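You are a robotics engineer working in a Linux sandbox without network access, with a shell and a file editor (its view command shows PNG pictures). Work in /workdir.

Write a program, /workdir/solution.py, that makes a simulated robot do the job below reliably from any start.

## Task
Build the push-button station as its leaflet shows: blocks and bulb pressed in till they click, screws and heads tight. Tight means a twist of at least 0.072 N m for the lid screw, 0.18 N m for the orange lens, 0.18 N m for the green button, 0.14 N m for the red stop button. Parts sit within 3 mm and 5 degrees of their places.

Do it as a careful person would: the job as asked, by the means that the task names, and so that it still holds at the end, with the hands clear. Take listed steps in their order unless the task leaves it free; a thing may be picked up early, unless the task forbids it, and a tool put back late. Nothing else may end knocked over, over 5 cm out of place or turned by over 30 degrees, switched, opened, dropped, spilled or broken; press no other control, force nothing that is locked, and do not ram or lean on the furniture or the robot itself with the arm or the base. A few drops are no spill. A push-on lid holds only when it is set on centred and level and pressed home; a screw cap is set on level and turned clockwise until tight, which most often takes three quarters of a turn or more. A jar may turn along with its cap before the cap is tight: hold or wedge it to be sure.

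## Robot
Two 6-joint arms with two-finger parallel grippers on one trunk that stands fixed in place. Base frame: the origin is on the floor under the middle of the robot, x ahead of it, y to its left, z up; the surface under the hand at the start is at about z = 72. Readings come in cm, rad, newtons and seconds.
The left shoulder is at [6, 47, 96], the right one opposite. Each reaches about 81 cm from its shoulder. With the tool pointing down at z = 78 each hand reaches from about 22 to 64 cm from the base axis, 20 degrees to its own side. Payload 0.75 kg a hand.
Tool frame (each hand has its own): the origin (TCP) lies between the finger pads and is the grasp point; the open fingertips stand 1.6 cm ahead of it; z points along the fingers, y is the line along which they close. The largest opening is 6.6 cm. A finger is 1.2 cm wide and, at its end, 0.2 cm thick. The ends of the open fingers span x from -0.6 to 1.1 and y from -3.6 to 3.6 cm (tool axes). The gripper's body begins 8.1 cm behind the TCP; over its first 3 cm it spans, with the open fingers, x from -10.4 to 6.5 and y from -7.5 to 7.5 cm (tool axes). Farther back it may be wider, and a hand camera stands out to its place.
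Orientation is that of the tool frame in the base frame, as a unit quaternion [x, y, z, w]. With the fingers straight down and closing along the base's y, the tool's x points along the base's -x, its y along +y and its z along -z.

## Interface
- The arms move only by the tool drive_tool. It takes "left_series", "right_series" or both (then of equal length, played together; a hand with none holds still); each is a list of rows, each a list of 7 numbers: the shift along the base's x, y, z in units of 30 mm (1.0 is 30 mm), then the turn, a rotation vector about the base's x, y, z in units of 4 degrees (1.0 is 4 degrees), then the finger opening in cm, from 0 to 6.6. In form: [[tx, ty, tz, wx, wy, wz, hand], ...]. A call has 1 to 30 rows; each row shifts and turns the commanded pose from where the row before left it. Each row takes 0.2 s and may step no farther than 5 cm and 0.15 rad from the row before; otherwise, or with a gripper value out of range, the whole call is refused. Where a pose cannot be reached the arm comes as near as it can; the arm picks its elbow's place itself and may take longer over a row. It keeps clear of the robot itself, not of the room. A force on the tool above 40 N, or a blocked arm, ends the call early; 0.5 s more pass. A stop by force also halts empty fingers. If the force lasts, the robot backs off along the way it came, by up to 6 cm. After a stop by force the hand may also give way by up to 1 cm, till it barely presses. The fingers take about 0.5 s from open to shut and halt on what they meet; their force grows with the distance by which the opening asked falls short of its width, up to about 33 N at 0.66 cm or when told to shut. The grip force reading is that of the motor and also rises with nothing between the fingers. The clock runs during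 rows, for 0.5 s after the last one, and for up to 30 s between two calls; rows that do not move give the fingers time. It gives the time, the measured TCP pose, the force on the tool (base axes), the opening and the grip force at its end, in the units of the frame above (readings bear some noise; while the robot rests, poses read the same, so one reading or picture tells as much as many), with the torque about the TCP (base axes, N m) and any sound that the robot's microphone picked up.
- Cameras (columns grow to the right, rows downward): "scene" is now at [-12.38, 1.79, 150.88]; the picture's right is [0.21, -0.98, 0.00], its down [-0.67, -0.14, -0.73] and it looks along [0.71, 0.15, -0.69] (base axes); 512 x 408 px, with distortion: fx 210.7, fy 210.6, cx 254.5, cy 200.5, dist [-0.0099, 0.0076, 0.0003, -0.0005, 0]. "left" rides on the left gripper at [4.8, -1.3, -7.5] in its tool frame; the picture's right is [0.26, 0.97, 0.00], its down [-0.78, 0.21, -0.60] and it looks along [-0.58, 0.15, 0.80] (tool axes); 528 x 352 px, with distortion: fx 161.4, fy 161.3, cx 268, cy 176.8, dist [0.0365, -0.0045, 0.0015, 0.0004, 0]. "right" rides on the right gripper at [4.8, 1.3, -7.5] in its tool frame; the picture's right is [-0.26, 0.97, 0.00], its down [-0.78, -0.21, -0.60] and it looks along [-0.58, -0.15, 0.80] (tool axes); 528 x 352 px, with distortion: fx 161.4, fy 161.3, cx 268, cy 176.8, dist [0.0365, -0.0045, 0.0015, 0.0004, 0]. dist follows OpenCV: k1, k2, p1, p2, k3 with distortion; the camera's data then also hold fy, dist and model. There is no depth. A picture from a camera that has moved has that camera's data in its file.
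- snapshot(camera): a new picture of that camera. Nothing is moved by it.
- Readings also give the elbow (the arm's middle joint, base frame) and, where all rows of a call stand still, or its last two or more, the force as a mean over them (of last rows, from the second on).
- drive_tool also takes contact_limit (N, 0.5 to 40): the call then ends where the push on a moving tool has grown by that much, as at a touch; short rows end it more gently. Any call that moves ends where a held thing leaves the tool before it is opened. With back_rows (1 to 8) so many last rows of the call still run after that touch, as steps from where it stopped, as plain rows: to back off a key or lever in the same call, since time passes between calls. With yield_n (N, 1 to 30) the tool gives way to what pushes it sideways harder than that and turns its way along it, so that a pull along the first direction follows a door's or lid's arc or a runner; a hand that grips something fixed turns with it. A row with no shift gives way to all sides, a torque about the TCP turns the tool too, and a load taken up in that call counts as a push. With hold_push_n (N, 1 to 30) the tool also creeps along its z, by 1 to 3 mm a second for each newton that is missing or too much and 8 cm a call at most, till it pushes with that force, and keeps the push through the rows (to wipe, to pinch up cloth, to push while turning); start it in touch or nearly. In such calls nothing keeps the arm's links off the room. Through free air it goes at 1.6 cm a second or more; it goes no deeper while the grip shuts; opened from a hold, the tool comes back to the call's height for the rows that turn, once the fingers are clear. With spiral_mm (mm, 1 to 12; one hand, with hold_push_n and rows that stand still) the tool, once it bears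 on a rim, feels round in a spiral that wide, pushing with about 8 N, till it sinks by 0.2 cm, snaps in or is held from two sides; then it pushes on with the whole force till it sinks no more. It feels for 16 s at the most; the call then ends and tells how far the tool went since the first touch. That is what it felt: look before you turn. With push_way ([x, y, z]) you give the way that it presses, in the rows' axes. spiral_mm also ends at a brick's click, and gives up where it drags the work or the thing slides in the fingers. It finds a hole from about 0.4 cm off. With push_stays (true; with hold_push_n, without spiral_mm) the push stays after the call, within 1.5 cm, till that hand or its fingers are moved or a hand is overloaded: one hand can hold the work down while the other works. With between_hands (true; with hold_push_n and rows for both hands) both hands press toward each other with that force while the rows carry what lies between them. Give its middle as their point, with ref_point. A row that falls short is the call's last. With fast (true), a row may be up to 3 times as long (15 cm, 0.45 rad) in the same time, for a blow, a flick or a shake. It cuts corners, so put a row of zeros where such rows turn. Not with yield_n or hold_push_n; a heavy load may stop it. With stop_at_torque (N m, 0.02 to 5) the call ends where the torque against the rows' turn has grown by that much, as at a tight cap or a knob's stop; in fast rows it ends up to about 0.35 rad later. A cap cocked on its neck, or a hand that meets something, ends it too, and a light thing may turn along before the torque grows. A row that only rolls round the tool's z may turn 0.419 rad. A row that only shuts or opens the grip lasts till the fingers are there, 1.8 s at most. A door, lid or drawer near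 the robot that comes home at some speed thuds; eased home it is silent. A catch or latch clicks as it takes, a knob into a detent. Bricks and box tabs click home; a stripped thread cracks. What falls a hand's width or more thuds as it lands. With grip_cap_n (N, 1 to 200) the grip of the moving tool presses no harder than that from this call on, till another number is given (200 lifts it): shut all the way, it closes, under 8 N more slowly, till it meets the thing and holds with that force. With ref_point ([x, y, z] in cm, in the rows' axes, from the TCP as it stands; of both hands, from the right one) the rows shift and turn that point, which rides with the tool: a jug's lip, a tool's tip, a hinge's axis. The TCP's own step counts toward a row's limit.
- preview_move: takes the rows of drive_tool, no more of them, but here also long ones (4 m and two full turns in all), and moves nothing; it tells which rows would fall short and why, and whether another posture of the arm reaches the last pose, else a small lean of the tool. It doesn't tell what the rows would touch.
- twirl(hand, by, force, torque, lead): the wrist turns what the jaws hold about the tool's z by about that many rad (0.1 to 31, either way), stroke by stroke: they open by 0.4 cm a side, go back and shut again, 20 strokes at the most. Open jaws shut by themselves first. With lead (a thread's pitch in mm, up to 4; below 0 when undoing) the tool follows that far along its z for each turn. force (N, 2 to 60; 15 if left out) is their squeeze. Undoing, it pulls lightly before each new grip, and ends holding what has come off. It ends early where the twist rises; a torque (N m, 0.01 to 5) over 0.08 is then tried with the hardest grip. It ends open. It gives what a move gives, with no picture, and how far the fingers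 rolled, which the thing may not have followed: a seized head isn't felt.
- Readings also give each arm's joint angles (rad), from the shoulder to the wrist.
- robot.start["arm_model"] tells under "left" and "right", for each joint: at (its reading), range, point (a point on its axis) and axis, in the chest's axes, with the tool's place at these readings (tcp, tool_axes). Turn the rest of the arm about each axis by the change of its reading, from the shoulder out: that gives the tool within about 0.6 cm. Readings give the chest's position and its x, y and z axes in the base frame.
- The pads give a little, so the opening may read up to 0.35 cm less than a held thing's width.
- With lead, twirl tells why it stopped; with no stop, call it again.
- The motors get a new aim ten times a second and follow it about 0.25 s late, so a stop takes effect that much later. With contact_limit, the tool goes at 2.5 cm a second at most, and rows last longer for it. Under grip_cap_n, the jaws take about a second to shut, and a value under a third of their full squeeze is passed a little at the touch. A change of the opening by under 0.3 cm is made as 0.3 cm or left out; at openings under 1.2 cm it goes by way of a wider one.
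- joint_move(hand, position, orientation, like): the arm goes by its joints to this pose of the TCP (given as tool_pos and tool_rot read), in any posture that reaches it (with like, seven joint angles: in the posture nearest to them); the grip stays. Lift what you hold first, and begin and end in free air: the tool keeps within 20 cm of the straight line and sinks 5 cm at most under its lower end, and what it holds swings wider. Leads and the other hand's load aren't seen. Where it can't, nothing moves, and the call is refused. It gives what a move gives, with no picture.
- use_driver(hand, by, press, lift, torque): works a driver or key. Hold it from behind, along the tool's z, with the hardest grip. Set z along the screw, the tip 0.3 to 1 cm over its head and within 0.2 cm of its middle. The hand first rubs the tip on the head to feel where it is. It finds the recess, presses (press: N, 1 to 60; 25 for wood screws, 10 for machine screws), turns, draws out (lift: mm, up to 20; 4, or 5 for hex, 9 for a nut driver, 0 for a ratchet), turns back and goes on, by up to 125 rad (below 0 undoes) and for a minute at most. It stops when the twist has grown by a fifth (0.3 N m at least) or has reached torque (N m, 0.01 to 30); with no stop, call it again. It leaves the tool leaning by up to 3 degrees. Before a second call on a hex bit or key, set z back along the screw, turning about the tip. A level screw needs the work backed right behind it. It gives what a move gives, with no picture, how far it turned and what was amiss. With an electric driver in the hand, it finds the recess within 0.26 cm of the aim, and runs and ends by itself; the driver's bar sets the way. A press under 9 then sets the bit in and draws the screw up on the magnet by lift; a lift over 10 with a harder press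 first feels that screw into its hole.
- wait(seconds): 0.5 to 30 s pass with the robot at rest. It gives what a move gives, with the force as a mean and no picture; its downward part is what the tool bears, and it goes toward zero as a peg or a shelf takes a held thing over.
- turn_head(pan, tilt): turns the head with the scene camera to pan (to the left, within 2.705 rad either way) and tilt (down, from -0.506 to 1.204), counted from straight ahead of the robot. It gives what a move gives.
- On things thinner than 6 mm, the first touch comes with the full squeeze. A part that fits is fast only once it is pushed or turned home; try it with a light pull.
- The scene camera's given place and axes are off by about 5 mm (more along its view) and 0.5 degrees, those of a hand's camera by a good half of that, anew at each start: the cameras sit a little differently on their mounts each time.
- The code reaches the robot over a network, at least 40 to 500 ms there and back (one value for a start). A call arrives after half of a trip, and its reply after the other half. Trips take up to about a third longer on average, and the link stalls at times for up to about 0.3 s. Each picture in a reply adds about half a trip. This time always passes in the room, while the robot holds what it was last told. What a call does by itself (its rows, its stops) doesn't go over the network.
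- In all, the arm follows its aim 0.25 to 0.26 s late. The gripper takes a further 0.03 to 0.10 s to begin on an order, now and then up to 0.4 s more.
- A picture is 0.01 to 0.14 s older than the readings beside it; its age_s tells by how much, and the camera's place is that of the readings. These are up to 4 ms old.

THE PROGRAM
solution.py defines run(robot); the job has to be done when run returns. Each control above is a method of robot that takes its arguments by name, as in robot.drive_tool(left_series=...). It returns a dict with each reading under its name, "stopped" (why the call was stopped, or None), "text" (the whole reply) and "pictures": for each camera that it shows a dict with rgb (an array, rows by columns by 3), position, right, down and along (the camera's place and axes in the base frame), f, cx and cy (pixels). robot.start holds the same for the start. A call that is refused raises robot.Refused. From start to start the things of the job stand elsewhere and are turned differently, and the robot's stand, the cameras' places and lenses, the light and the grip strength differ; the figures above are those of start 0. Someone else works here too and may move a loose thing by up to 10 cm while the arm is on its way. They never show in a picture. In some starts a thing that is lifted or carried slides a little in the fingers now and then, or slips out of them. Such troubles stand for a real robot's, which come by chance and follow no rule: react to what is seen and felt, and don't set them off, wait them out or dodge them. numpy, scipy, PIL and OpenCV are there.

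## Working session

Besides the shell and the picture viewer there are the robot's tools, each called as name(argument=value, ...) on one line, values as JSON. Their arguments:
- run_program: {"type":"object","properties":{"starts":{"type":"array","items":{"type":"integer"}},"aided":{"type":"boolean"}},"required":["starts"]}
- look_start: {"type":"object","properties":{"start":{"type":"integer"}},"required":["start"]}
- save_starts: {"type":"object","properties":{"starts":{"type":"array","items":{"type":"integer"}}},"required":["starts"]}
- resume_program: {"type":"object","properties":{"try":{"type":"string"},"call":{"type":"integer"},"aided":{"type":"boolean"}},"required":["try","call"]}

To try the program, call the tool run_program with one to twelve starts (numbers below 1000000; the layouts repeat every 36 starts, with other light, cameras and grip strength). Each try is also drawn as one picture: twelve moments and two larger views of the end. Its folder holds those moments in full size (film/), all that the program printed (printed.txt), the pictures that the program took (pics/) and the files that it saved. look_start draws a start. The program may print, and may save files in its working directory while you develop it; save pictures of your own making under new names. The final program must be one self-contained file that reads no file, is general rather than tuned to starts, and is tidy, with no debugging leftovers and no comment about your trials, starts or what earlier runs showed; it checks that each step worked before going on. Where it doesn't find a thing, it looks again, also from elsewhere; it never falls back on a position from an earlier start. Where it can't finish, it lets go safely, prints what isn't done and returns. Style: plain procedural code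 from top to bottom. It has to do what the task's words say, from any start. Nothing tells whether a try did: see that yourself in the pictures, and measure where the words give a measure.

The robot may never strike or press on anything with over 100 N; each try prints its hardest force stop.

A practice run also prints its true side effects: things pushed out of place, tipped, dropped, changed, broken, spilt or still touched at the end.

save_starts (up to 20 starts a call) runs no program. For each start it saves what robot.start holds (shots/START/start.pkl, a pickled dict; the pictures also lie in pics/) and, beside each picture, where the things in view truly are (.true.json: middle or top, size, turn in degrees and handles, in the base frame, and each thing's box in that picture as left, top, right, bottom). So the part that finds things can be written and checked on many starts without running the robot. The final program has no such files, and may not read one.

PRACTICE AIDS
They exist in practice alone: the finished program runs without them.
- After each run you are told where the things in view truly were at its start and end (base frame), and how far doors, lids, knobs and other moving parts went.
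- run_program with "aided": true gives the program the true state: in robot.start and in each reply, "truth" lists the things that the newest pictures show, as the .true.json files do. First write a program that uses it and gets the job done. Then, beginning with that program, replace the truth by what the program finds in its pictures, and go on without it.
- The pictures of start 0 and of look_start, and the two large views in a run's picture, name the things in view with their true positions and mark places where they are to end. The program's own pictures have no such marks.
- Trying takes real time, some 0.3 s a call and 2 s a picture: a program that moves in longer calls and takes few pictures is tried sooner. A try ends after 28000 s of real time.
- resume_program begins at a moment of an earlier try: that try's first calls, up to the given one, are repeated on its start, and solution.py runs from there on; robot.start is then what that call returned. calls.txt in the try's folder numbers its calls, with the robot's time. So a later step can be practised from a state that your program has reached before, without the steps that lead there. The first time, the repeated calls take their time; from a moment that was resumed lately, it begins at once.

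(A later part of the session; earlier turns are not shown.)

View /workdir/v/a.png

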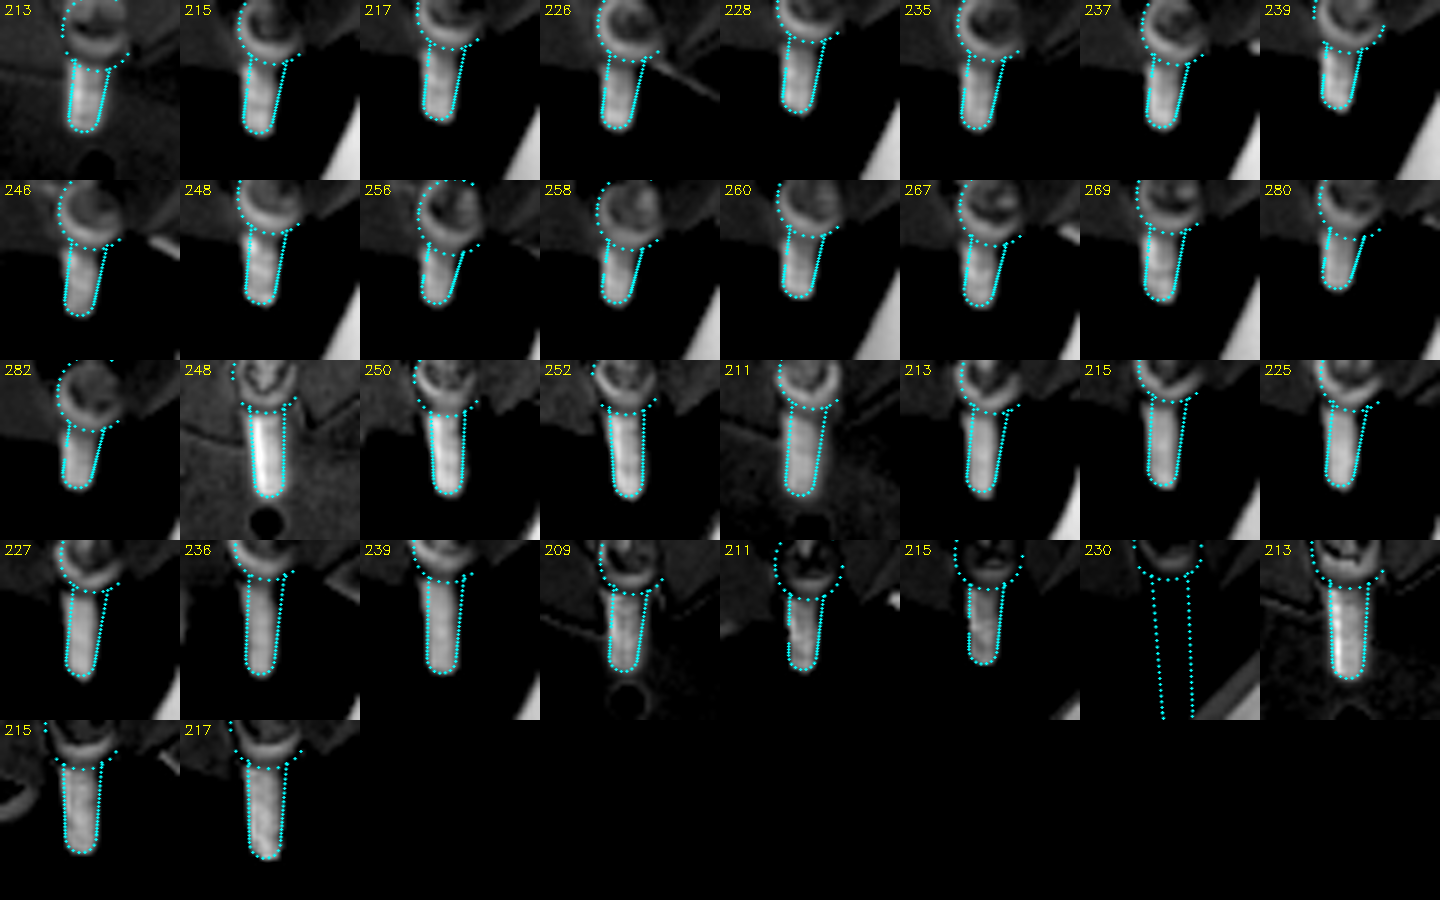

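```bash
cd /workdir; ls; wc -l src/*; cat src/00_head* src/10_geometry* src/20_shapes*
```

```text
dev
pics
runs
shots
solution.py
src
start0
v
     9 src/00_head.py
   111 src/10_geometry.py
    86 src/20_shapes.py
    88 src/25_kit.py
    66 src/27_parts.py
   166 src/30_vision.py
   203 src/40_arm.py
    75 src/45_room.py
   215 src/50_survey.py
   292 src/60_finding.py
   104 src/70_planning.py
   124 src/80_handling.py
   142 src/85_fitting.py
    51 src/86_tightening.py
    91 src/87_station.py
    81 src/88_driver.py
    62 src/90_run.py
  1966 total
"""Builds the push-button station: blocks, bulb, lid, screws, legend plates and heads, in the leaflet's order."""

from itertools import product
from math import acos, atan2, cos, degrees, hypot, pi, radians, sin

import cv2
import numpy as np
from scipy.spatial import ConvexHull
from scipy.spatial.transform import Rotation
# ---------------------------------------------------------------- poses and arm geometry

X, Y, Z = np.eye(3)
DOWN = np.diag([-1.0, 1.0, -1.0])
SIDE = {"left": 1.0, "right": -1.0}
UPPER_ARM, FOREARM, HAND = np.array([5.955, 0.0, 30.0]), 30.0, 19.975
JOINT_LOW = np.array([-3.054, -1.815, 0.035, -3.054, -1.832, -3.054])
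JOINT_HIGH = np.array([3.054, 1.2217, 3.106, 3.054, 2.199, 3.054])


def unit(v):
    return np.asarray(v, float) / (np.linalg.norm(v, axis=-1, keepdims=True) + 1e-12)


def rot_x(a):
    return np.array([[1, 0, 0], [0, cos(a), -sin(a)], [0, sin(a), cos(a)]])


def rot_y(a):
    return np.array([[cos(a), 0, sin(a)], [0, 1, 0], [-sin(a), 0, cos(a)]])


def rot_z(a):
    return np.array([[cos(a), -sin(a), 0], [sin(a), cos(a), 0], [0, 0, 1]])


def rot(vector):
    return cv2.Rodrigues(np.asarray(vector, float))[0]


def rot_vector(R):
    return Rotation.from_matrix(R).as_rotvec()


def pose(R=np.eye(3), p=(0, 0, 0)):
    T = np.eye(4)
    T[:3, :3], T[:3, 3] = R, p
    return T


def shift(p):
    return pose(p=p)


def standing(x, y, z, yaw=0.0):
    return pose(rot_z(yaw), (x, y, z))


def yaw_of(T):
    return atan2(T[1, 0], T[0, 0])


def inverse(T):
    return pose(T[:3, :3].T, -T[:3, :3].T @ T[:3, 3])


def apply(T, points):
    """Points moved by a pose, or by each of a stack of poses."""
    return np.asarray(points, float) @ np.swapaxes(T[..., :3, :3], -1, -2) + (T[:3, 3] if T.ndim == 2 else T[:, None, :3, 3])


def nudge(T, step):
    """T shifted by step[:3] and turned about its own origin by step[3:]."""
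    return pose(rot(step[3:]) @ T[:3, :3], T[:3, 3] + step[:3])


def difference(A, B):
    """The step that nudges B onto A."""
    return np.r_[A[:3, 3] - B[:3, 3], rot_vector(A[:3, :3] @ B[:3, :3].T)]


def shoulder(hand):
    return np.array([6.0, 47.0 * SIDE[hand], 96.0])


def arm_chain(hand, q):
    """The tool pose, and the axis and a point of each joint."""
    way = -SIDE[hand]
    waist = rot_z(way * q[0])
    elbow = shoulder(hand) + waist @ rot_y(q[1]) @ UPPER_ARM
    forearm = waist @ rot_y(q[1] + q[2]) @ rot_z(way * q[3])
    wrist = elbow + FOREARM * forearm[:, 2]
    tool = forearm @ rot_y(q[4]) @ rot_z(way * q[5])
    axes = [way * Z, waist[:, 1], waist[:, 1], way * forearm[:, 2], forearm[:, 1], way * tool[:, 2]]
    points = [shoulder(hand), shoulder(hand), elbow, wrist, wrist, wrist]
    return pose(tool, wrist + HAND * tool[:, 2]), np.array(axes), np.array(points)


def forward(hand, q):
    return arm_chain(hand, q)[0]


def jacobian(hand, q):
    T, axes, points = arm_chain(hand, q)
    return np.vstack([np.cross(axes, T[:3, 3] - points).T, axes.T])


def joints_for(hand, T):
    """Joint angles (elbow up, wrist bent down) for one or many tool poses; beyond reach the arm is straight."""
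    way, upper, bend = -SIDE[hand], hypot(UPPER_ARM[0], UPPER_ARM[2]), atan2(UPPER_ARM[0], UPPER_ARM[2])
    x, y, z = np.moveaxis(T[..., :3, 3] - HAND * T[..., :3, 2] - shoulder(hand), -1, 0)
    fold = np.arccos(np.clip((x * x + y * y + z * z - upper ** 2 - FOREARM ** 2) / (2 * upper * FOREARM), -1, 1))
    heading = np.arctan2(y, x)
    lean = np.arctan2(np.hypot(x, y), z) - np.arctan2(FOREARM * np.sin(fold), upper + FOREARM * np.cos(fold))
    cos_h, sin_h, cos_p, sin_p = (f(a)[..., None] for a in (heading, lean + fold) for f in (np.cos, np.sin))
    outward = cos_h * T[..., 0, :3] + sin_h * T[..., 1, :3]
    under = cos_p * outward - sin_p * T[..., 2, :3]
    aside = cos_h * T[..., 1, :3] - sin_h * T[..., 0, :3]
    along = sin_p * outward + cos_p * T[..., 2, :3]
    return np.stack([way * heading, lean - bend, fold + bend, way * np.arctan2(aside[..., 2], under[..., 2]),
                     np.arccos(along[..., 2].clip(-1, 1)), way * np.arctan2(along[..., 1], -along[..., 0])], axis=-1)
# ---------------------------------------------------------------- shapes
# A shape has "edges" (rows of point, direction, the two face normals, sharpness and length)
# and "solids" (convex bodies, as their corners and their face planes).

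def edge_rows(a, b, normal_1, normal_2, sharp, spacing):
    a, b = np.asarray(a, float), np.asarray(b, float)
    length = np.linalg.norm(b - a)
    count = max(1, round(length / spacing))
    points = a + np.outer((np.arange(count) + 0.5) / count, b - a)
    return np.c_[points, np.tile(np.r_[unit(b - a), normal_1, normal_2, sharp, length / count], (count, 1))]


def join(*shapes):
    return {"edges": np.vstack([s["edges"] for s in shapes]), "solids": [b for s in shapes for b in s["solids"]]}


def moved(shape, T):
    edges, R = shape["edges"].copy(), T[:3, :3]
    edges[:, :12] = (edges[:, :12].reshape(-1, 3) @ R.T).reshape(-1, 12)
    edges[:, :3] += T[:3, 3]
    back = inverse(T)
    return {"edges": edges, "solids": [(apply(T, corners), planes @ back) for corners, planes in shape["solids"]]}


def detail(shape, point, radius):
    """A shape with only those of its edges that lie near a point."""
    return {**shape, "edges": shape["edges"][np.linalg.norm(shape["edges"][:, :3] - point, axis=1) < radius]}


def hull(corners):
    """A convex body without edges: it only hides things and stands in the way."""
    found = ConvexHull(corners)
    planes = np.unique(found.equations.round(5), axis=0)
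    return {"edges": np.zeros((0, 14)), "solids": [(found.points[found.vertices], planes)]}


def filler(xs, ys, zs):
    return hull([(x, y, z) for x in xs for y in ys for z in zs])


def rectangle(xs, ys):
    return [(xs[0], ys[0]), (xs[1], ys[0]), (xs[1], ys[1]), (xs[0], ys[1])]


def circle(x, y, radius, count=24):
    return [(x + radius * cos(2 * pi * k / count), y + radius * sin(2 * pi * k / count)) for k in range(count)]


def marking(outline, z, spacing=0.3, closed=True):
    """A line that is seen from above."""
    pairs = zip(outline, outline[1:] + outline[:1] * closed)
    return {"edges": np.vstack([edge_rows((*a, z), (*b, z), Z, Z, 1, spacing) for a, b in pairs]), "solids": []}


def prism(outline, zs, spacing=0.25):
    """The edges of an upright body with an anticlockwise outline."""
    points = np.c_[outline, np.zeros(len(outline))]
    following = np.roll(points, -1, axis=0)
    normals = unit(np.cross(following - points, Z))
    rows = []
    for k, (a, b) in enumerate(zip(points, following)):
        rows += [edge_rows(a + zs[0] * Z, b + zs[0] * Z, normals[k], -Z, 1, spacing),
                 edge_rows(a + zs[1] * Z, b + zs[1] * Z, normals[k], Z, 1, spacing),
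                 edge_rows(a + zs[0] * Z, a + zs[1] * Z, normals[k], normals[k - 1], 1, spacing)]
    return {"edges": np.vstack(rows), "solids": []}


def box(xs, ys, zs, spacing=0.25):
    return join(prism(rectangle(xs, ys), zs, spacing), filler(xs, ys, zs))


def lathe(profile, sharp=(), count=32, spacing=0.15):
    """A convex turned body from (radius, z) pairs, bottom to top; sharp lists the rims that show as lines."""
    profile = np.array(profile, float)
    steps = np.diff(profile, axis=0)
    slopes = np.vstack([[0, -1], unit(np.c_[steps[:, 1], -steps[:, 0]]), [0, 1]])
    half = pi / count
    ahead, behind = rot_z(half), rot_z(-half)
    points = np.c_[profile[:, 0] * (1 + half ** 2 / 3), 0 * profile[:, 0], profile[:, 1]]
    normals = np.c_[slopes[:, 0], 0 * slopes[:, 0], slopes[:, 1]]
    rows = [edge_rows(behind @ p, ahead @ p, normals[k], normals[k + 1], k in sharp, 9) for k, p in enumerate(points)]
    rows += [edge_rows(ahead @ a, ahead @ b, n, ahead @ ahead @ n, 0, spacing)
             for a, b, n in zip(points, points[1:], normals[1:])]
    wedge = {"edges": np.vstack(rows), "solids": []}
    body = hull([(*xy, z) for radius, z in profile for xy in circle(0, 0, radius, 12)])
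    return join(body, *[moved(wedge, pose(rot_z(2 * half * k))) for k in range(count)])
```

```bash
cd /workdir; cat src/25_kit* src/27_parts*
```

```text
# ---------------------------------------------------------------- the kit and the gripper (cm)
# Each part has its origin in the middle of its foot, z up and x away from the robot, as it sits in the station.

TABLE, BOARD_TOP = 72.0, 72.9
PITCH, SCREW_SPAN, SEAT_FLOOR, CASE_TOP, LID_TOP, COLLAR_TOP, TOWER_TOP = 4.6, 7.8, 1.1, 3.46, 2.88, 3.86, 3.28
RING, SHANK, SCREW_LENGTH = 0.18, 3.62, 3.98


def block_shape(*extras):
    outline = [(-1.89, 0), (1.89, 0), (1.89, 2.14), (0.89, 2.14), (0.89, TOWER_TOP), (-0.89, TOWER_TOP),
               (-0.89, 2.14), (-1.89, 2.14)]
    return join(moved(prism(outline, (-0.89, 0.89)), pose(rot_x(pi / 2))),
                filler((-1.89, 1.89), (-0.89, 0.89), (0, 2.14)), filler((-0.89, 0.89), (-0.89, 0.89), (2, TOWER_TOP)),
                *extras)


def case_shape():
    shapes = [box((-5.44, 5.44), (-11.44, 11.44), (0, 0.63), 0.5), filler((-1, 1), (8.8, 10.6), (0.8, 3)),
              filler((-2.3, 2.3), (-6.7, 6.7), (0, 1.45)), prism(rectangle((-2.9, 2.9), (-8.8, 8.8)), (0.63, CASE_TOP), 0.5)]
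    for side in (1, -1):
        shapes += [filler((2.3 * side, 2.9 * side), (-6.7, 6.7), (0, 3.85)),
                   filler((-2.9, 2.9), (6.7 * side, 8.8 * side), (0, CASE_TOP)),
                   filler((-2, 2), (6.4 * side, 6.7 * side), (3.2, 3.85)),
                   marking(circle(0, SCREW_SPAN * side, 0.28, 10), CASE_TOP)]
    for y in (-PITCH, 0, PITCH):
        shapes += [marking(rectangle((-a, a), (y - b, y + b)), 1.53, 0.4) for a, b in ((1.92, 0.95), (2.17, 1.19))]
    return join(*shapes)


def lid_shape():
    collar = join(lathe([(1.09, LID_TOP), (1.09, COLLAR_TOP)], (0,), 24, 0.3), marking(circle(0, 0, 0.76), COLLAR_TOP))
    return join(box((-2.9, 2.9), (-8.8, 8.8), (0, LID_TOP), 0.5),
                *[moved(collar, shift(y * Y)) for y in (-PITCH, 0, PITCH)],
                *[marking(circle(0, y, 0.29, 10), LID_TOP) for y in (-SCREW_SPAN, SCREW_SPAN)])


def plate_shape():
    rim, bore = circle(0, 0, 1.56, 40), circle(0, 0, 1.13, 40)
    ring = [hull([(*line[k - j], z) for line in (rim, bore) for j in (0, 2, 4) for z in (0, RING)]) for k in range(0, 40, 4)]
    return join(box((-2.89, -1.76), (-1.53, 1.53), (0, 0.84), 0.2), filler((-1.76, -1.2), (-1.53, 1.53), (0, 0.14)), *ring,
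                marking(rim[-15:] + rim[:16], RING, closed=False), marking(bore, RING),
                *[marking([(-1.2, 1.05 * side), (-1.2, 1.53 * side), (-1.76, 1.53 * side)], 0.14, 0.2, False)
                  for side in (1, -1)])


def fingers(gap):
    return join(*[moved(FINGER, np.diag([1.0, side, 1, 1]) @ shift(gap / 2 * Y)) for side in (1, -1)])


BOARD = join(marking(rectangle((-16.4, 16.4), (-36.88, 36.88)), 0, 1.0), filler((-16.5, 16.5), (-37, 37), (-0.9, -0.01)),
             box((-0.48, 2.5), (-23, -15), (0, 2.38), 0.5))
CASE, LID, PLATE = case_shape(), lid_shape(), plate_shape()
RIBS = join(*[marking([(-2.7, y + aside), (-1.4, y + aside)], LID_TOP + 0.05, closed=False)
              for y in (-PITCH, 0, PITCH) for aside in (-1.72, 1.72)])
SWITCH_BLOCK = block_shape(box((-0.29, 0.29), (-0.29, 0.29), (TOWER_TOP, 3.78)))
LAMP_BLOCK = block_shape(marking(circle(0, 0, 0.49, 16), TOWER_TOP))
BULB = join(lathe([(0.6, 1.05), (0.59, 2.13), (0.36, 2.56)], (0, 2), 24), lathe([(0.44, 0), (0.44, 1.05)], (), 24))
SCREW = join(lathe([(0.42, SHANK), (0.42, 3.9), (0.35, SCREW_LENGTH)], (), 24), lathe([(0.23, 0), (0.23, SHANK)], (), 16))
LENS = join(lathe([(1.46, 1.18), (1.43, 2.04), (0.9, 2.55), (0.3, 2.7)], (0,)), lathe([(1.48, 0), (1.48, 1.18)]))
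GREEN_BUTTON = join(lathe([(1.5, 1.12), (1.5, 1.45)], (0,)), lathe([(1.1, 1.45), (1.1, 1.84)], (1,)),
                    lathe([(1.5, 0), (1.5, 1.12)]))
STOP_BUTTON = join(lathe([(1.48, 1.53), (1.88, 1.74), (1.88, 2.46), (1.3, 2.8), (0.3, 2.88)], (0,)),
                   lathe([(1.48, 0), (1.48, 1.53)]))
SCREWDRIVER = join(lathe([(0.68, 10.2), (1.12, 10.5), (1.32, 11.0), (1.26, 12.72)], (3,), 24, 0.3),
                   lathe([(1.65, 18.9), (1.6, 19.65), (1.2, 20.2), (0.5, 20.4)], (0,), 24, 0.3),
                   lathe([(1.26, 12.72), (1.55, 14.3), (1.62, 15.5), (1.65, 18.9)], (), 24, 0.5),
                   lathe([(0.05, 0), (0.2, 0.35), (0.21, 1.45)], (), 12), lathe([(0.25, 1.45), (0.25, 10.2)], (), 12, 0.4))

SCREW_HOLES = np.array([(1, -16.8, 3), (1, -21.2, 3)])
BULB_HOLDER = filler((-7.5, -4.5), (15.7, 18.7), (0, 0.8))
LABEL = filler((-16.3, -14.8), (-5.8, 5.8), (-0.2, 0.1))
LEAFLET = moved(marking(rectangle((0, 30), (-21, 21)), 0, 1.0), pose(rot_y(radians(-60)), 0.5 * Z))
EASEL = join(*[filler((x - 0.5, 19), (-21.5, 21.5), (0, min(1.75 * x + 5, 27))) for x in np.arange(0, 15, 2.5)])
DECK = filler((-20, 19), (-62, 62), (TABLE, 83.4))
FIXTURES = join(BOARD, BULB_HOLDER, LABEL)

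PAD_X, FINGER_TIP = 0.32, 1.6
FINGER_LINES = [((0.81, 0, 1.6), (-0.17, 0, 1.6)), ((-0.17, -0.01, 1.6), (-2.52, 0.646, -4.986)),
                ((0.825, 0.227, 1.587), (1.828, 2.365, -3.386)), ((0.214, 0.206, -0.224), (0.984, 0.622, -4.282)),
                ((-1.643, 0.729, -5.591), (1.649, 0.757, -5.576))]
FINGER = join({"edges": np.vstack([edge_rows(a, b, X, -X, 1, 0.12) for a, b in FINGER_LINES]), "solids": []},
              hull([(0.9, -0.06, 1.66), (-0.27, -0.06, 1.66), (0.9, 0.28, 1.66), (-0.27, 0.28, 1.66), (2.15, 0.5, -4),
                    (1.95, 2.55, -3.7), (-2.75, 0.62, -5.4), (-2.5, 2.7, -5.4), (-1.9, 2.5, -3.6), (2, 0.65, -5.6)]),
              hull([(x, y, z) for x, z in ((1.9, -3.7), (2.8, -4.6), (2.85, -5.4), (2.2, -7.5), (-2.2, -7.5), (-2.6, -5.4))
                    for y in (0.55, 2.8)]))
RAIL = filler((-2, 1.5), (-8, 8), (-9, -6.7))
MOUNT = {"left": pose(rot_z(radians(75.16)) @ rot_x(radians(-36.62)), (4.93, -1.35, -7.43)),
         "right": pose(rot_z(radians(104.84)) @ rot_x(radians(-36.64)), (4.86, 1.16, -7.48))}
# ---------------------------------------------------------------- the parts

def kind(shape, tinted, rests, turns, entry, proud, grips, steady=2, bites=(0.5, 0.28)):
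    """A kind of part.

    tinted: how many of its solids carry its colour. rests: the sides that it can rest on, each as its own upward
    direction; it may be put down on the first steady ones. turns: in how many turns it looks the same.
    entry: how high over its place it meets the rim. proud: how high it may stand before it is pressed or screwed home.
    grips: for each the middle, the closing axis, the width and a cost. bites: how far the fingertips reach past that middle.
    """
    corners = np.vstack([corners for corners, _ in shape["solids"]])
    middle = (corners.min(0) + corners.max(0)) / 2
    return {"shape": shape, "paint": [(solid[0], k < tinted) for k, solid in enumerate(shape["solids"])],
            "rests": unit(rests), "steady": steady, "turns": turns, "entry": entry, "proud": proud, "grips": grips,
            "corners": corners, "middle": middle, "radius": np.linalg.norm(corners - middle, axis=1).max(),
            "bites": bites, "lying height": 0.55 * np.ptp(corners, axis=0).min()}


def block_kind(shape, height):
    grips = [((0, 0, 2.8), X, 1.78, 0), ((0, 0, 2.3), Y, 1.78, 0), ((0, 0, 1.2), Y, 1.78, 0.2), ((0, 0, 1.2), X, 3.78, 0.2),
             ((1.55, 0, 1.07), Z, 2.14, 0.8), ((0, 0, height / 2), Z, height, 0.5)]
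    return kind(shape, 2, [Z, Y, X], 2, 0.43, 0.24, grips)


def head_kind(shape, tinted, height, width, lean):
    head = kind(shape, tinted, [Z, X + lean * Z, -Z], ROUND, 0.8, 0.45, [((0, 0, height), Y, width, 0)])
    head["paint"].append((np.c_[circle(0, 0, 1.05, 12), np.zeros(12)], True))
    return head


ROUND = 24
LAMP, SWITCH = block_kind(LAMP_BLOCK, TOWER_TOP), block_kind(SWITCH_BLOCK, 3.78)
PILOT_BULB = kind(BULB, 1, [X, Z], ROUND, 0.85, 0.66, [((0, 0, 1.75), Y, 1.18, 0)], 1)
COVER = kind(LID, 1, [Z], 1, 0.39, 0.05, [((0, 0, 3.6), axis, 2.18, 0) for axis in (X, Y)])
LID_SCREW = kind(SCREW, 2, [X + 0.055 * Z], ROUND, SHANK, 0.8, [((0, 0, 3.8), Y, 0.86, 0)])
LEGEND = kind(PLATE, 12, [Z, X, -Z - 0.2 * X], 1, 0.98, 0.1,
              [((-2.33, 0, 0.7), Y, 3.06, 0), ((-2.33, 0, 0.2), Y, 3.06, 0.2)]
              + [((-2.33, y, 0.8), X, 1.13, 0.5 + abs(y)) for y in (-1, 0, 1)])
GREY_LEGEND = {**LEGEND, "paint": LEGEND["paint"] + [(np.c_[rectangle((-2.7, -1.95), (-1.4, 1.4)), [0.85] * 4], False)]}
FACE = CASE_TOP + LID_TOP

KIT = {
    "white lamp block": {**LAMP, "colour": "white", "place": (0, PITCH, SEAT_FLOOR)},
    "green switch block": {**SWITCH, "colour": "green", "place": (0, 0, SEAT_FLOOR)},
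    "red switch block": {**SWITCH, "colour": "red", "place": (0, -PITCH, SEAT_FLOOR)},
    "bulb": {**PILOT_BULB, "colour": "cream", "place": (0, PITCH, SEAT_FLOOR + TOWER_TOP - 0.85)},
    "lid": {**COVER, "colour": "yellow", "place": (0, 0, CASE_TOP)},
    "right screw": {**LID_SCREW, "colour": "steel", "place": (0, -SCREW_SPAN, FACE - SHANK)},
    "left screw": {**LID_SCREW, "colour": "steel", "place": (0, SCREW_SPAN, FACE - SHANK)},
    "black plate": {**GREY_LEGEND, "colour": "black", "place": (0, 0, FACE)},
    "white plate": {**GREY_LEGEND, "colour": "white", "place": (0, PITCH, FACE)},
    "red plate": {**LEGEND, "colour": "red", "place": (0, -PITCH, FACE)},
    "green button": {**head_kind(GREEN_BUTTON, 2, 0.9, 3.0, 0), "colour": "green", "place": (0, 0, FACE + RING)},
    "orange lens": {**head_kind(LENS, 1, 1.2, 2.96, 0), "colour": "orange", "place": (0, PITCH, FACE + RING)},
    "red stop button": {**head_kind(STOP_BUTTON, 1, 2.1, 3.76, 0.23), "colour": "red", "place": (0, -PITCH, FACE + RING)},
}
DRIVER = kind(SCREWDRIVER, 2, [X + 0.059 * Z], ROUND, 0.3, 0, [((0, 0, 15.8), Y, 3.25, 0)], bites=(1.2,))
PARTS = {**KIT, "screwdriver": {**DRIVER, "colour": "red"}}
SNAPS = ["white lamp block", "green switch block", "red switch block", "bulb"]

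# For threaded parts: the twist that is asked for, the height of the fingertips over the foot, and the width there.
THREADS = {"left screw": (0.072, 3.72, 0.86), "right screw": (0.072, 3.72, 0.86), "green button": (0.18, 0.95, 3.0),
           "orange lens": (0.18, 1.0, 2.96), "red stop button": (0.14, 1.85, 3.76)}

STATION = {"shape": join(CASE, *[moved(part["shape"], shift(part["place"])) for part in KIT.values()]),
           "bites": (0.5, 0.28), "grips": [((0, y, 2.6), X, 5.8, 0) for y in (-7, 7)]}
```

```bash
cd /workdir; cat src/30_vision* src/40_arm*
```

```text
# ---------------------------------------------------------------- fitting shapes to pictures
# A view holds a picture, its lens, its camera's pose and the solids that ride in front of it.

def light_of(rgb):
    """A picture in linear light, in which a blurred edge is symmetric."""
    return cv2.GaussianBlur(255 * (rgb.astype(np.float32) / 255) ** 2.2, (0, 0), 0.5)


def view_of(picture):
    lens = np.array([[picture["f"], 0, picture["cx"]], [0, picture.get("fy", picture["f"]), picture["cy"]], [0, 0, 1]])
    axes = Rotation.from_matrix(np.c_[picture["right"], picture["down"], picture["along"]]).as_matrix()
    rgb = np.asarray(picture["rgb"], np.uint8)
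    return {"rgb": rgb, "tone": light_of(rgb), "lens": lens, "dist": np.array(picture.get("dist", [0] * 5), float),
            "camera": pose(axes, picture["position"]), "solids": []}


def project(view, points):
    """Pixels and depths of points in the base frame."""
    local = (np.asarray(points, float) - view["camera"][:3, 3]) @ view["camera"][:3, :3]
    depth = np.maximum(local[..., 2], 1e-3)
    x, y = np.clip(local[..., 0] / depth, -2.2, 2.2), np.clip(local[..., 1] / depth, -1.6, 1.6)
    k1, k2, p1, p2 = view["dist"][:4]
    r2 = x * x + y * y
    scale = 1 + k1 * r2 + k2 * r2 * r2
    bent = np.stack([x * scale + 2 * p1 * x * y + p2 * (r2 + 2 * x * x),
                     y * scale + 2 * p2 * x * y + p1 * (r2 + 2 * y * y)], axis=-1)
    return bent * view["lens"].diagonal()[:2] + view["lens"][:2, 2], local[..., 2]


def rays(view, pixels):
    flat = cv2.undistortPoints(np.asarray(pixels, float).reshape(-1, 1, 2), view["lens"], view["dist"])[:, 0]
    return unit(np.c_[flat, np.ones(len(flat))] @ view["camera"][:3, :3].T)


def on_level(view, pixels, z):
    """Where the lines of sight through pixels meet the height z."""
    eye, way = view["camera"][:3, 3], rays(view, pixels)
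    return eye + way * ((z - eye[2]) / np.minimum(way[:, 2:], -1e-3))


def in_picture(view, pixels, depth, margin=4):
    rows, columns = view["rgb"].shape[:2]
    return (depth > 2) & (pixels > margin).all(-1) & (pixels < (columns - margin, rows - margin)).all(-1)


def first_hit(eye, points, solids, inset=0.02):
    """At what share of the way from the eye to each point the first solid is met; 1 if none is."""
    shares = np.ones(len(points))
    sight = points - eye
    way = unit(sight)
    for corners, planes in solids:
        middle = corners.mean(0)
        radius2, offset = ((corners - middle) ** 2).sum(1).max(), middle - eye
        near = np.flatnonzero(offset @ offset - (way @ offset) ** 2 < radius2)
        if len(near):
            rate = planes[:, :3] @ sight[near].T + 1e-12
            crossing = -(planes[:, :3] @ eye + planes[:, 3] + inset)[:, None] / rate
            enter, leave = np.where(rate < 0, crossing, 0).max(0).clip(0), np.where(rate > 0, crossing, 1).min(0)
            shares[near] = np.minimum(shares[near], np.where(enter < leave, enter, 1))
    return shares


def hidden(eye, points, solids, inset=0.02):
    """Which points lie behind or inside one of the solids."""
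    return first_hit(eye, points, solids, inset) < 1


def sample(image, pixels):
    return cv2.remap(image, pixels.astype(np.float32), None, cv2.INTER_LINEAR, borderMode=cv2.BORDER_REPLICATE)


def visible_edges(view, shape, T, others=()):
    """Numbers of the edge rows that the camera can see when the shape is at T."""
    edges, eye = shape["edges"], apply(inverse(T), view["camera"][:3, 3])
    sight = eye - edges[:, :3]
    first, second = (sight * edges[:, 6:9]).sum(1) > 0, (sight * edges[:, 9:12]).sum(1) > 0
    keep = np.flatnonzero((first != second) | (first & (edges[:, 12] > 0)))
    keep = keep[in_picture(view, *project(view, apply(T, edges[keep, :3])))]
    keep = keep[~hidden(eye, edges[keep, :3], shape["solids"])]
    return keep[~hidden(view["camera"][:3, 3], apply(T, edges[keep, :3]), view["solids"] + list(others))]


def edge_pixels(view, edges, T):
    """For edge rows: points, pixels, normals in the picture, and the length in pixels that each stands for."""
    points = apply(T, edges[:, :3])
    pixels = project(view, points)[0]
    along = (project(view, points + 0.01 * edges[:, 3:6] @ T[:3, :3].T)[0] - pixels) / 0.01
    return points, pixels, unit(along[:, ::-1] * (1, -1)), np.linalg.norm(along, axis=1) * edges[:, 13]


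def edge_candidates(view, pixels, normals, reach):
    """Offsets along the normals, and strengths (0 to 1), of the three clearest steps in colour near each pixel."""
    steps = np.arange(-reach - 1.5, reach + 1.6, 0.5)
    line = pixels[:, None] + steps[None, :, None] * normals[:, None]
    aside = (normals[:, ::-1] * (1, -1))[:, None]
    strips = [sample(view["tone"], line + k * aside) for k in (-1, 0, 1)]
    profile = sum(strips) / 3
    across = np.linalg.norm(profile[:, 4:] + profile[:, 3:-1] - profile[:, 1:-3] - profile[:, :-4], axis=2) / 3
    along = np.linalg.norm(strips[2] - strips[0], axis=2)[:, 3:-3] / 2
    before, here, after = across[:, :-2], across[:, 1:-1], across[:, 2:]
    contrast = np.maximum(here - 1.2 * along, 0) * 20 / (profile[:, 3:-3].mean(2) + 2) ** 0.75
    peaks = np.where((here > before) & (here >= after), contrast, 0)
    best = np.argsort(-peaks, axis=1)[:, :3]
    offsets = steps[3:-3] + 0.25 * (after - before) / np.maximum(2 * here - before - after, 1e-6)
    strength = np.take_along_axis(peaks, best, 1)
    return np.take_along_axis(offsets, best, 1).clip(-99, 99), strength ** 2 / (strength ** 2 + 3.0 ** 2)


def pixel_gradient(view, points, pixels, normals):
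    """How far each pixel moves along its normal for a shift of its point."""
    return np.stack([((project(view, points + 0.01 * axis)[0] - pixels) * normals).sum(1) / 0.01
                     for axis in np.eye(3)], axis=1)


def edge_evidence(view, shape, T, reach, others=()):
    """For each visible edge: how it moves in the picture as T is nudged, the steps in colour near it, its weight."""
    edges = shape["edges"][visible_edges(view, shape, T, others)]
    if not len(edges):
        return np.zeros((0, 6)), np.zeros((0, 3)), np.zeros((0, 3)), np.zeros(0)
    points, pixels, normals, spans = edge_pixels(view, edges, T)
    gradient = pixel_gradient(view, points, pixels, normals)
    slopes = np.c_[gradient, np.cross(points - T[:3, 3], gradient)]
    return (slopes, *edge_candidates(view, pixels, normals, reach), np.minimum(spans, 6))


def best_step(evidence, known, pull, reach):
    """The step that best explains the evidence and the prior residuals; the share of edges found; their length."""
    slopes, offsets, strengths, weights = map(np.concatenate, zip(*evidence))
    step = np.zeros(slopes.shape[1])
    for width in np.geomspace(0.7 * reach, max(0.2 * reach, 0.5), 6):
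        match = strengths * np.exp(-0.5 * ((offsets - (slopes @ step)[:, None]) / width) ** 2)
        share = match / (match.sum(1, keepdims=True) + 0.15) * (weights / (6 * width ** 2))[:, None]
        normal = (slopes.T * share.sum(1)) @ slopes + pull.T @ pull + 1e-3 * np.eye(len(step))
        step = np.linalg.solve(normal, slopes.T @ (share * offsets).sum(1) - pull.T @ known)
    match = strengths * np.exp(-0.5 * ((offsets - (slopes @ step)[:, None]) / 0.7) ** 2)
    return step, match.max(1) @ weights / (weights.sum() + 1e-9), weights.sum()


def fit(views, shape, T, prior, reaches=(6, 3, 2), others=()):
    """Moves a shape from T onto the edges in the views.

    prior(T) gives residuals, in standard deviations, for what else is known about the pose.
    Returns the pose, the share of the visible edges that were found, and their length in pixels.
    """
    for reach in reaches:
        known = prior(T)
        pull = np.stack([(prior(nudge(T, 1e-4 * axis)) - known) / 1e-4 for axis in np.eye(6)], axis=1)
        evidence = [edge_evidence(view, shape, T, reach, others) for view in views]
        step, found, length = best_step(evidence, known, pull, reach)
        T = nudge(T, step)
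    return T, found, length


def best_fit(results):
    return max(results, key=lambda result: result[1])


def near_pose(T0, shift_sd, turn_sd):
    """A prior that ties a pose to T0 (cm and degrees, one number or one for each base axis)."""
    spread = np.r_[np.ones(3) * shift_sd, np.radians(np.ones(3) * turn_sd)]
    return lambda T: difference(T, T0) / spread


def edges_found(views, shape, T, others=()):
    """The share of a shape's edges that show where they would be at T."""
    return fit(views, shape, T, near_pose(T, 0.03, 0.3), (2,), others)[1]
# ---------------------------------------------------------------- the arms: readings, errors and fine motion
# An arm's "errors" are the shift (3) and tilt (2) of its base, its joint offsets (6) and its camera's offset (6).

ERROR_SPREAD = np.r_[0.5, 0.5, 0.4, np.radians([0.5, 0.5, 0.8, 0.7, 0.7, 3, 3, 3]), 0.3, 0.3, 0.5, np.radians([0.3] * 3)]
FRICTION = np.array([5.2, 12, 7, 2, 3, 5]) / 1000
SAG = np.array([0, 0.40, 0.52, 0.8, 1.0, 0]) / 1000
STIFFNESS = np.array([43, 250, 227, 78, 60, 10.4])


class Setback(Exception):
    """A step did not work and has to be begun again."""


def new_arm(hand):
    return {"hand": hand, "errors": np.zeros(17), "play": np.zeros(6), "opening": 6.6, "aim": None, "synced": False,
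            "holds": None, "in hand": None, "as gripped": None}


def base_of(hand, errors):
    return shift(shoulder(hand) + errors[:3]) @ pose(rot([*errors[3:5], 0])) @ shift(-shoulder(hand))


def tool_at(hand, errors, q):
    return base_of(hand, errors) @ forward(hand, q + errors[5:11])


def camera_at(hand, errors, q):
    return tool_at(hand, errors, q) @ nudge(MOUNT[hand], errors[11:17])


def tool_pose(arm, q=None):
    """Where the tool truly is at the joint readings q, or now."""
    return tool_at(arm["hand"], arm["errors"], arm["q"] if q is None else q)


def readings_for(arm, T):
    """The joint readings at which the tool truly is at T."""
    return joints_for(arm["hand"], inverse(base_of(arm["hand"], arm["errors"])) @ T) - arm["errors"][5:11]


def blend(hand, angles, T):
    """Joint angles from two noisy readings of them: the angles themselves and a tool pose."""
    trust = 1 / np.r_[[0.012] * 3, [0.0008] * 3]
    rows = np.vstack([jacobian(hand, angles) * trust[:, None], np.eye(6) / 0.0005])
    return angles + np.linalg.lstsq(rows, np.r_[difference(T, forward(hand, angles)) * trust, np.zeros(6)], rcond=None)[0]


def take_readings(cell, reply):
    for hand, arm in cell["arms"].items():
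        T = pose(Rotation.from_quat(reply[hand + "_tool_rot"]).as_matrix(), reply[hand + "_tool_pos"])
        arm["q"] = blend(hand, np.array(reply[hand + "_joint angles"])[[0, 1, 3, 4, 5, 6]], T)
        arm["gap"] = reply[hand + "_finger_gap"]
        arm["force"] = np.array(reply.get(hand + "_mean force", reply[hand + "_wrist_force"]), float)
        arm["moment"] = np.array(reply[hand + "_moment"], float)
    cell["clicks"] += sum("snap" in line or "click" in line for line in reply["text"].split("\n") if line.startswith("heard"))


def rows_between(hand, start, end):
    """Rows that follow the straight line between two sets of joint angles."""
    roll_only = np.abs(end - start)[:5].max() < 1e-9
    count = 1
    while True:
        poses = [forward(hand, start + (end - start) * k / count) for k in range(count + 1)]
        steps = np.array([difference(b, a) for a, b in zip(poses, poses[1:])])
        excess = max(np.linalg.norm(steps[:, :3], axis=1).max() / 4.0,
                     np.linalg.norm(steps[:, 3:], axis=1).max() / (0.4 if roll_only else 0.145))
        if excess <= 1:
            return np.c_[steps[:, :3] / 3, np.degrees(steps[:, 3:]) / 4].tolist()
        count = max(count + 1, int(count * excess))


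def drive(cell, arm, aims, opening=None, **limits):
    """Sends the motors through the joint aims. Returns why the arm stopped early, or None."""
    hand, rows = arm["hand"], []
    if opening is not None:
        arm["opening"] = float(np.clip(opening, 0, 6.6))
    for aim in aims:
        rows += [row + [arm["opening"]] for row in rows_between(hand, arm["aim"], aim)]
        arm["aim"] = aim
    for first in range(0, len(rows), 30):
        reply = cell["robot"].drive_tool(**{hand + "_series": rows[first:first + 30]}, **limits)
        take_readings(cell, reply)
        stop = reply["stopped"] or ("out of reach" if "out of reach" in reply["text"] else None)
        if stop:
            arm["aim"], arm["synced"] = arm["q"].copy(), False
            return stop
    return None


def sag(hand, q):
    """What has to be added to joint aims to bear the arm's own weight."""
    T, axes, points = arm_chain(hand, q)
    return SAG * (axes * np.cross(apply(T, (0.6, 0, -10.5)) - points, Z)).sum(1)


def synchronise(cell, arm):
    """In free air: gives the motors an aim that is known exactly, at the place where the arm is."""
    aim = arm["q"] + sag(arm["hand"], arm["q"])
    T = forward(arm["hand"], aim)
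    try:
        reply = cell["robot"].joint_move(hand=arm["hand"], position=T[:3, 3].tolist(), like=np.insert(aim, 2, 0).tolist(),
                                         orientation=Rotation.from_matrix(T[:3, :3]).as_quat().tolist())
    except cell["robot"].Refused:
        arm["aim"] = arm["q"].copy() if arm["aim"] is None else arm["aim"]
        return
    take_readings(cell, reply)
    arm["aim"], arm["synced"] = aim, not reply["stopped"]


def send(cell, arm, aims, opening=None):
    stop = drive(cell, arm, aims, opening)
    if stop:
        raise Setback(f"the {arm['hand']} arm stopped: {stop}")


def aims_along(arm, path, push):
    """The joint aims that take an arm through a path of joint readings, against its weight and its friction, as it pushes."""
    aims = []
    for before, q in zip([arm["q"], *path], path):
        arm["play"] = np.clip(arm["play"] + (q - before) / FRICTION, -1, 1)
        aims.append(q + sag(arm["hand"], q) + FRICTION * arm["play"] + bearing(arm, push, q))
    return aims


def follow(cell, arm, path, opening=None, push=np.zeros(3)):
    send(cell, arm, aims_along(arm, path, push), opening)


def glide(cell, arm, T):
    """Takes the tool to T along a straight line, to within some millimetres."""
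    start = tool_pose(arm)
    step = difference(T, start)
    count = int(np.linalg.norm(step[:3]) / 1.5 + np.linalg.norm(step[3:]) / 0.14) + 1
    follow(cell, arm, [readings_for(arm, nudge(start, step * (k + 1) / count)) for k in range(count)])


def shift_command(cell, arm, ways, opening=None):
    """Shifts the commanded pose by each of the ways, all counted from where it is now."""
    command = forward(arm["hand"], arm["aim"])
    send(cell, arm, [joints_for(arm["hand"], shift(way) @ command) for way in ways], opening)


def set_fingers(cell, arm, opening, rows=2):
    send(cell, arm, [arm["aim"]] * rows, opening)


def align(cell, arm, T, point, tolerance, up=Z):
    """In free air: comes down onto T again and again, till a point of the tool is over its place.

    Friction and the coarse steps of the motors spoil small corrections. So each try comes the same way,
    from above and from one side, with the same commanded orientation. Returns by how much the point is off.
    """
    hand, q = arm["hand"], readings_for(arm, T)
    aside = unit(np.cross(Z, T[:3, 3] - shoulder(hand)))
    rates = np.linalg.solve(jacobian(hand, q), np.c_[np.r_[-up, 0, 0, 0], np.r_[-aside, 0, 0, 0]])
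    side = 1 if rates[0, 0] * rates[0, 1] >= 0 else -1
    play = (rates @ (1.5, 0.7 * side) / FRICTION).clip(-1, 1)
    command = forward(hand, q + sag(hand, q) + FRICTION * play)
    ways = [2.0 * up, 2.2 * up + 0.8 * side * aside, 2.2 * up + 0.8 * side * aside] + [k * up for k in (2.0, 1.2, 0.7, 0.3, 0)]
    for tries in range(10):
        send(cell, arm, [joints_for(hand, shift(way) @ command) for way in ways])
        arm["play"] = play
        miss = apply(tool_pose(arm), point) - apply(T, point)
        if np.linalg.norm(miss - (miss @ up) * up) < tolerance * (1 + tries / 8) and -0.15 < miss @ up < 0.3:
            break
        command = shift(-miss * max(1 - 0.2 * tries, 0.5)) @ command
    return miss


def lower(cell, arm, point, goal, up=Z, give=0.45):
    """Comes down till a point of the tool is level with the goal, or till it bears on something.

    Returns how high above the goal it has stayed.
    """
    height, lost = (apply(tool_pose(arm), point) - goal) @ up, 0
    for _ in range(25):
        if height < 0.06 or lost > give:
            break
        step = np.clip(0.7 * height, 0.14, 0.25 if lost > 0.15 else 0.45)
        shift_command(cell, arm, [-step * up])
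        before, height = height, (apply(tool_pose(arm), point) - goal) @ up
        lost = max(0, lost + step - 1.3 * (before - height))
    return height


def bearing(arm, force, q=None):
    """What has to be added to the joint aims for the tool to exert a force (N), at the joint readings q or now."""
    return jacobian(arm["hand"], arm["q"] if q is None else q)[:3].T @ force / 100 / STIFFNESS


def photograph(cell, arm):
    hand = arm["hand"]
    view = view_of(cell["robot"].snapshot(camera=hand)["pictures"][hand])
    view.update(hand=hand, gap=arm["gap"], q=blend(hand, arm["q"], view["camera"] @ inverse(MOUNT[hand])))
    return place_view(view, arm["errors"])


def place_view(view, errors):
    """Puts a hand's picture, and the fingers in it, where they truly were."""
    view["tool"] = tool_at(view["hand"], errors, view["q"])
    view["camera"] = camera_at(view["hand"], errors, view["q"])
    view["solids"] = moved(join(fingers(view["gap"]), RAIL), view["tool"])["solids"]
    return view
```

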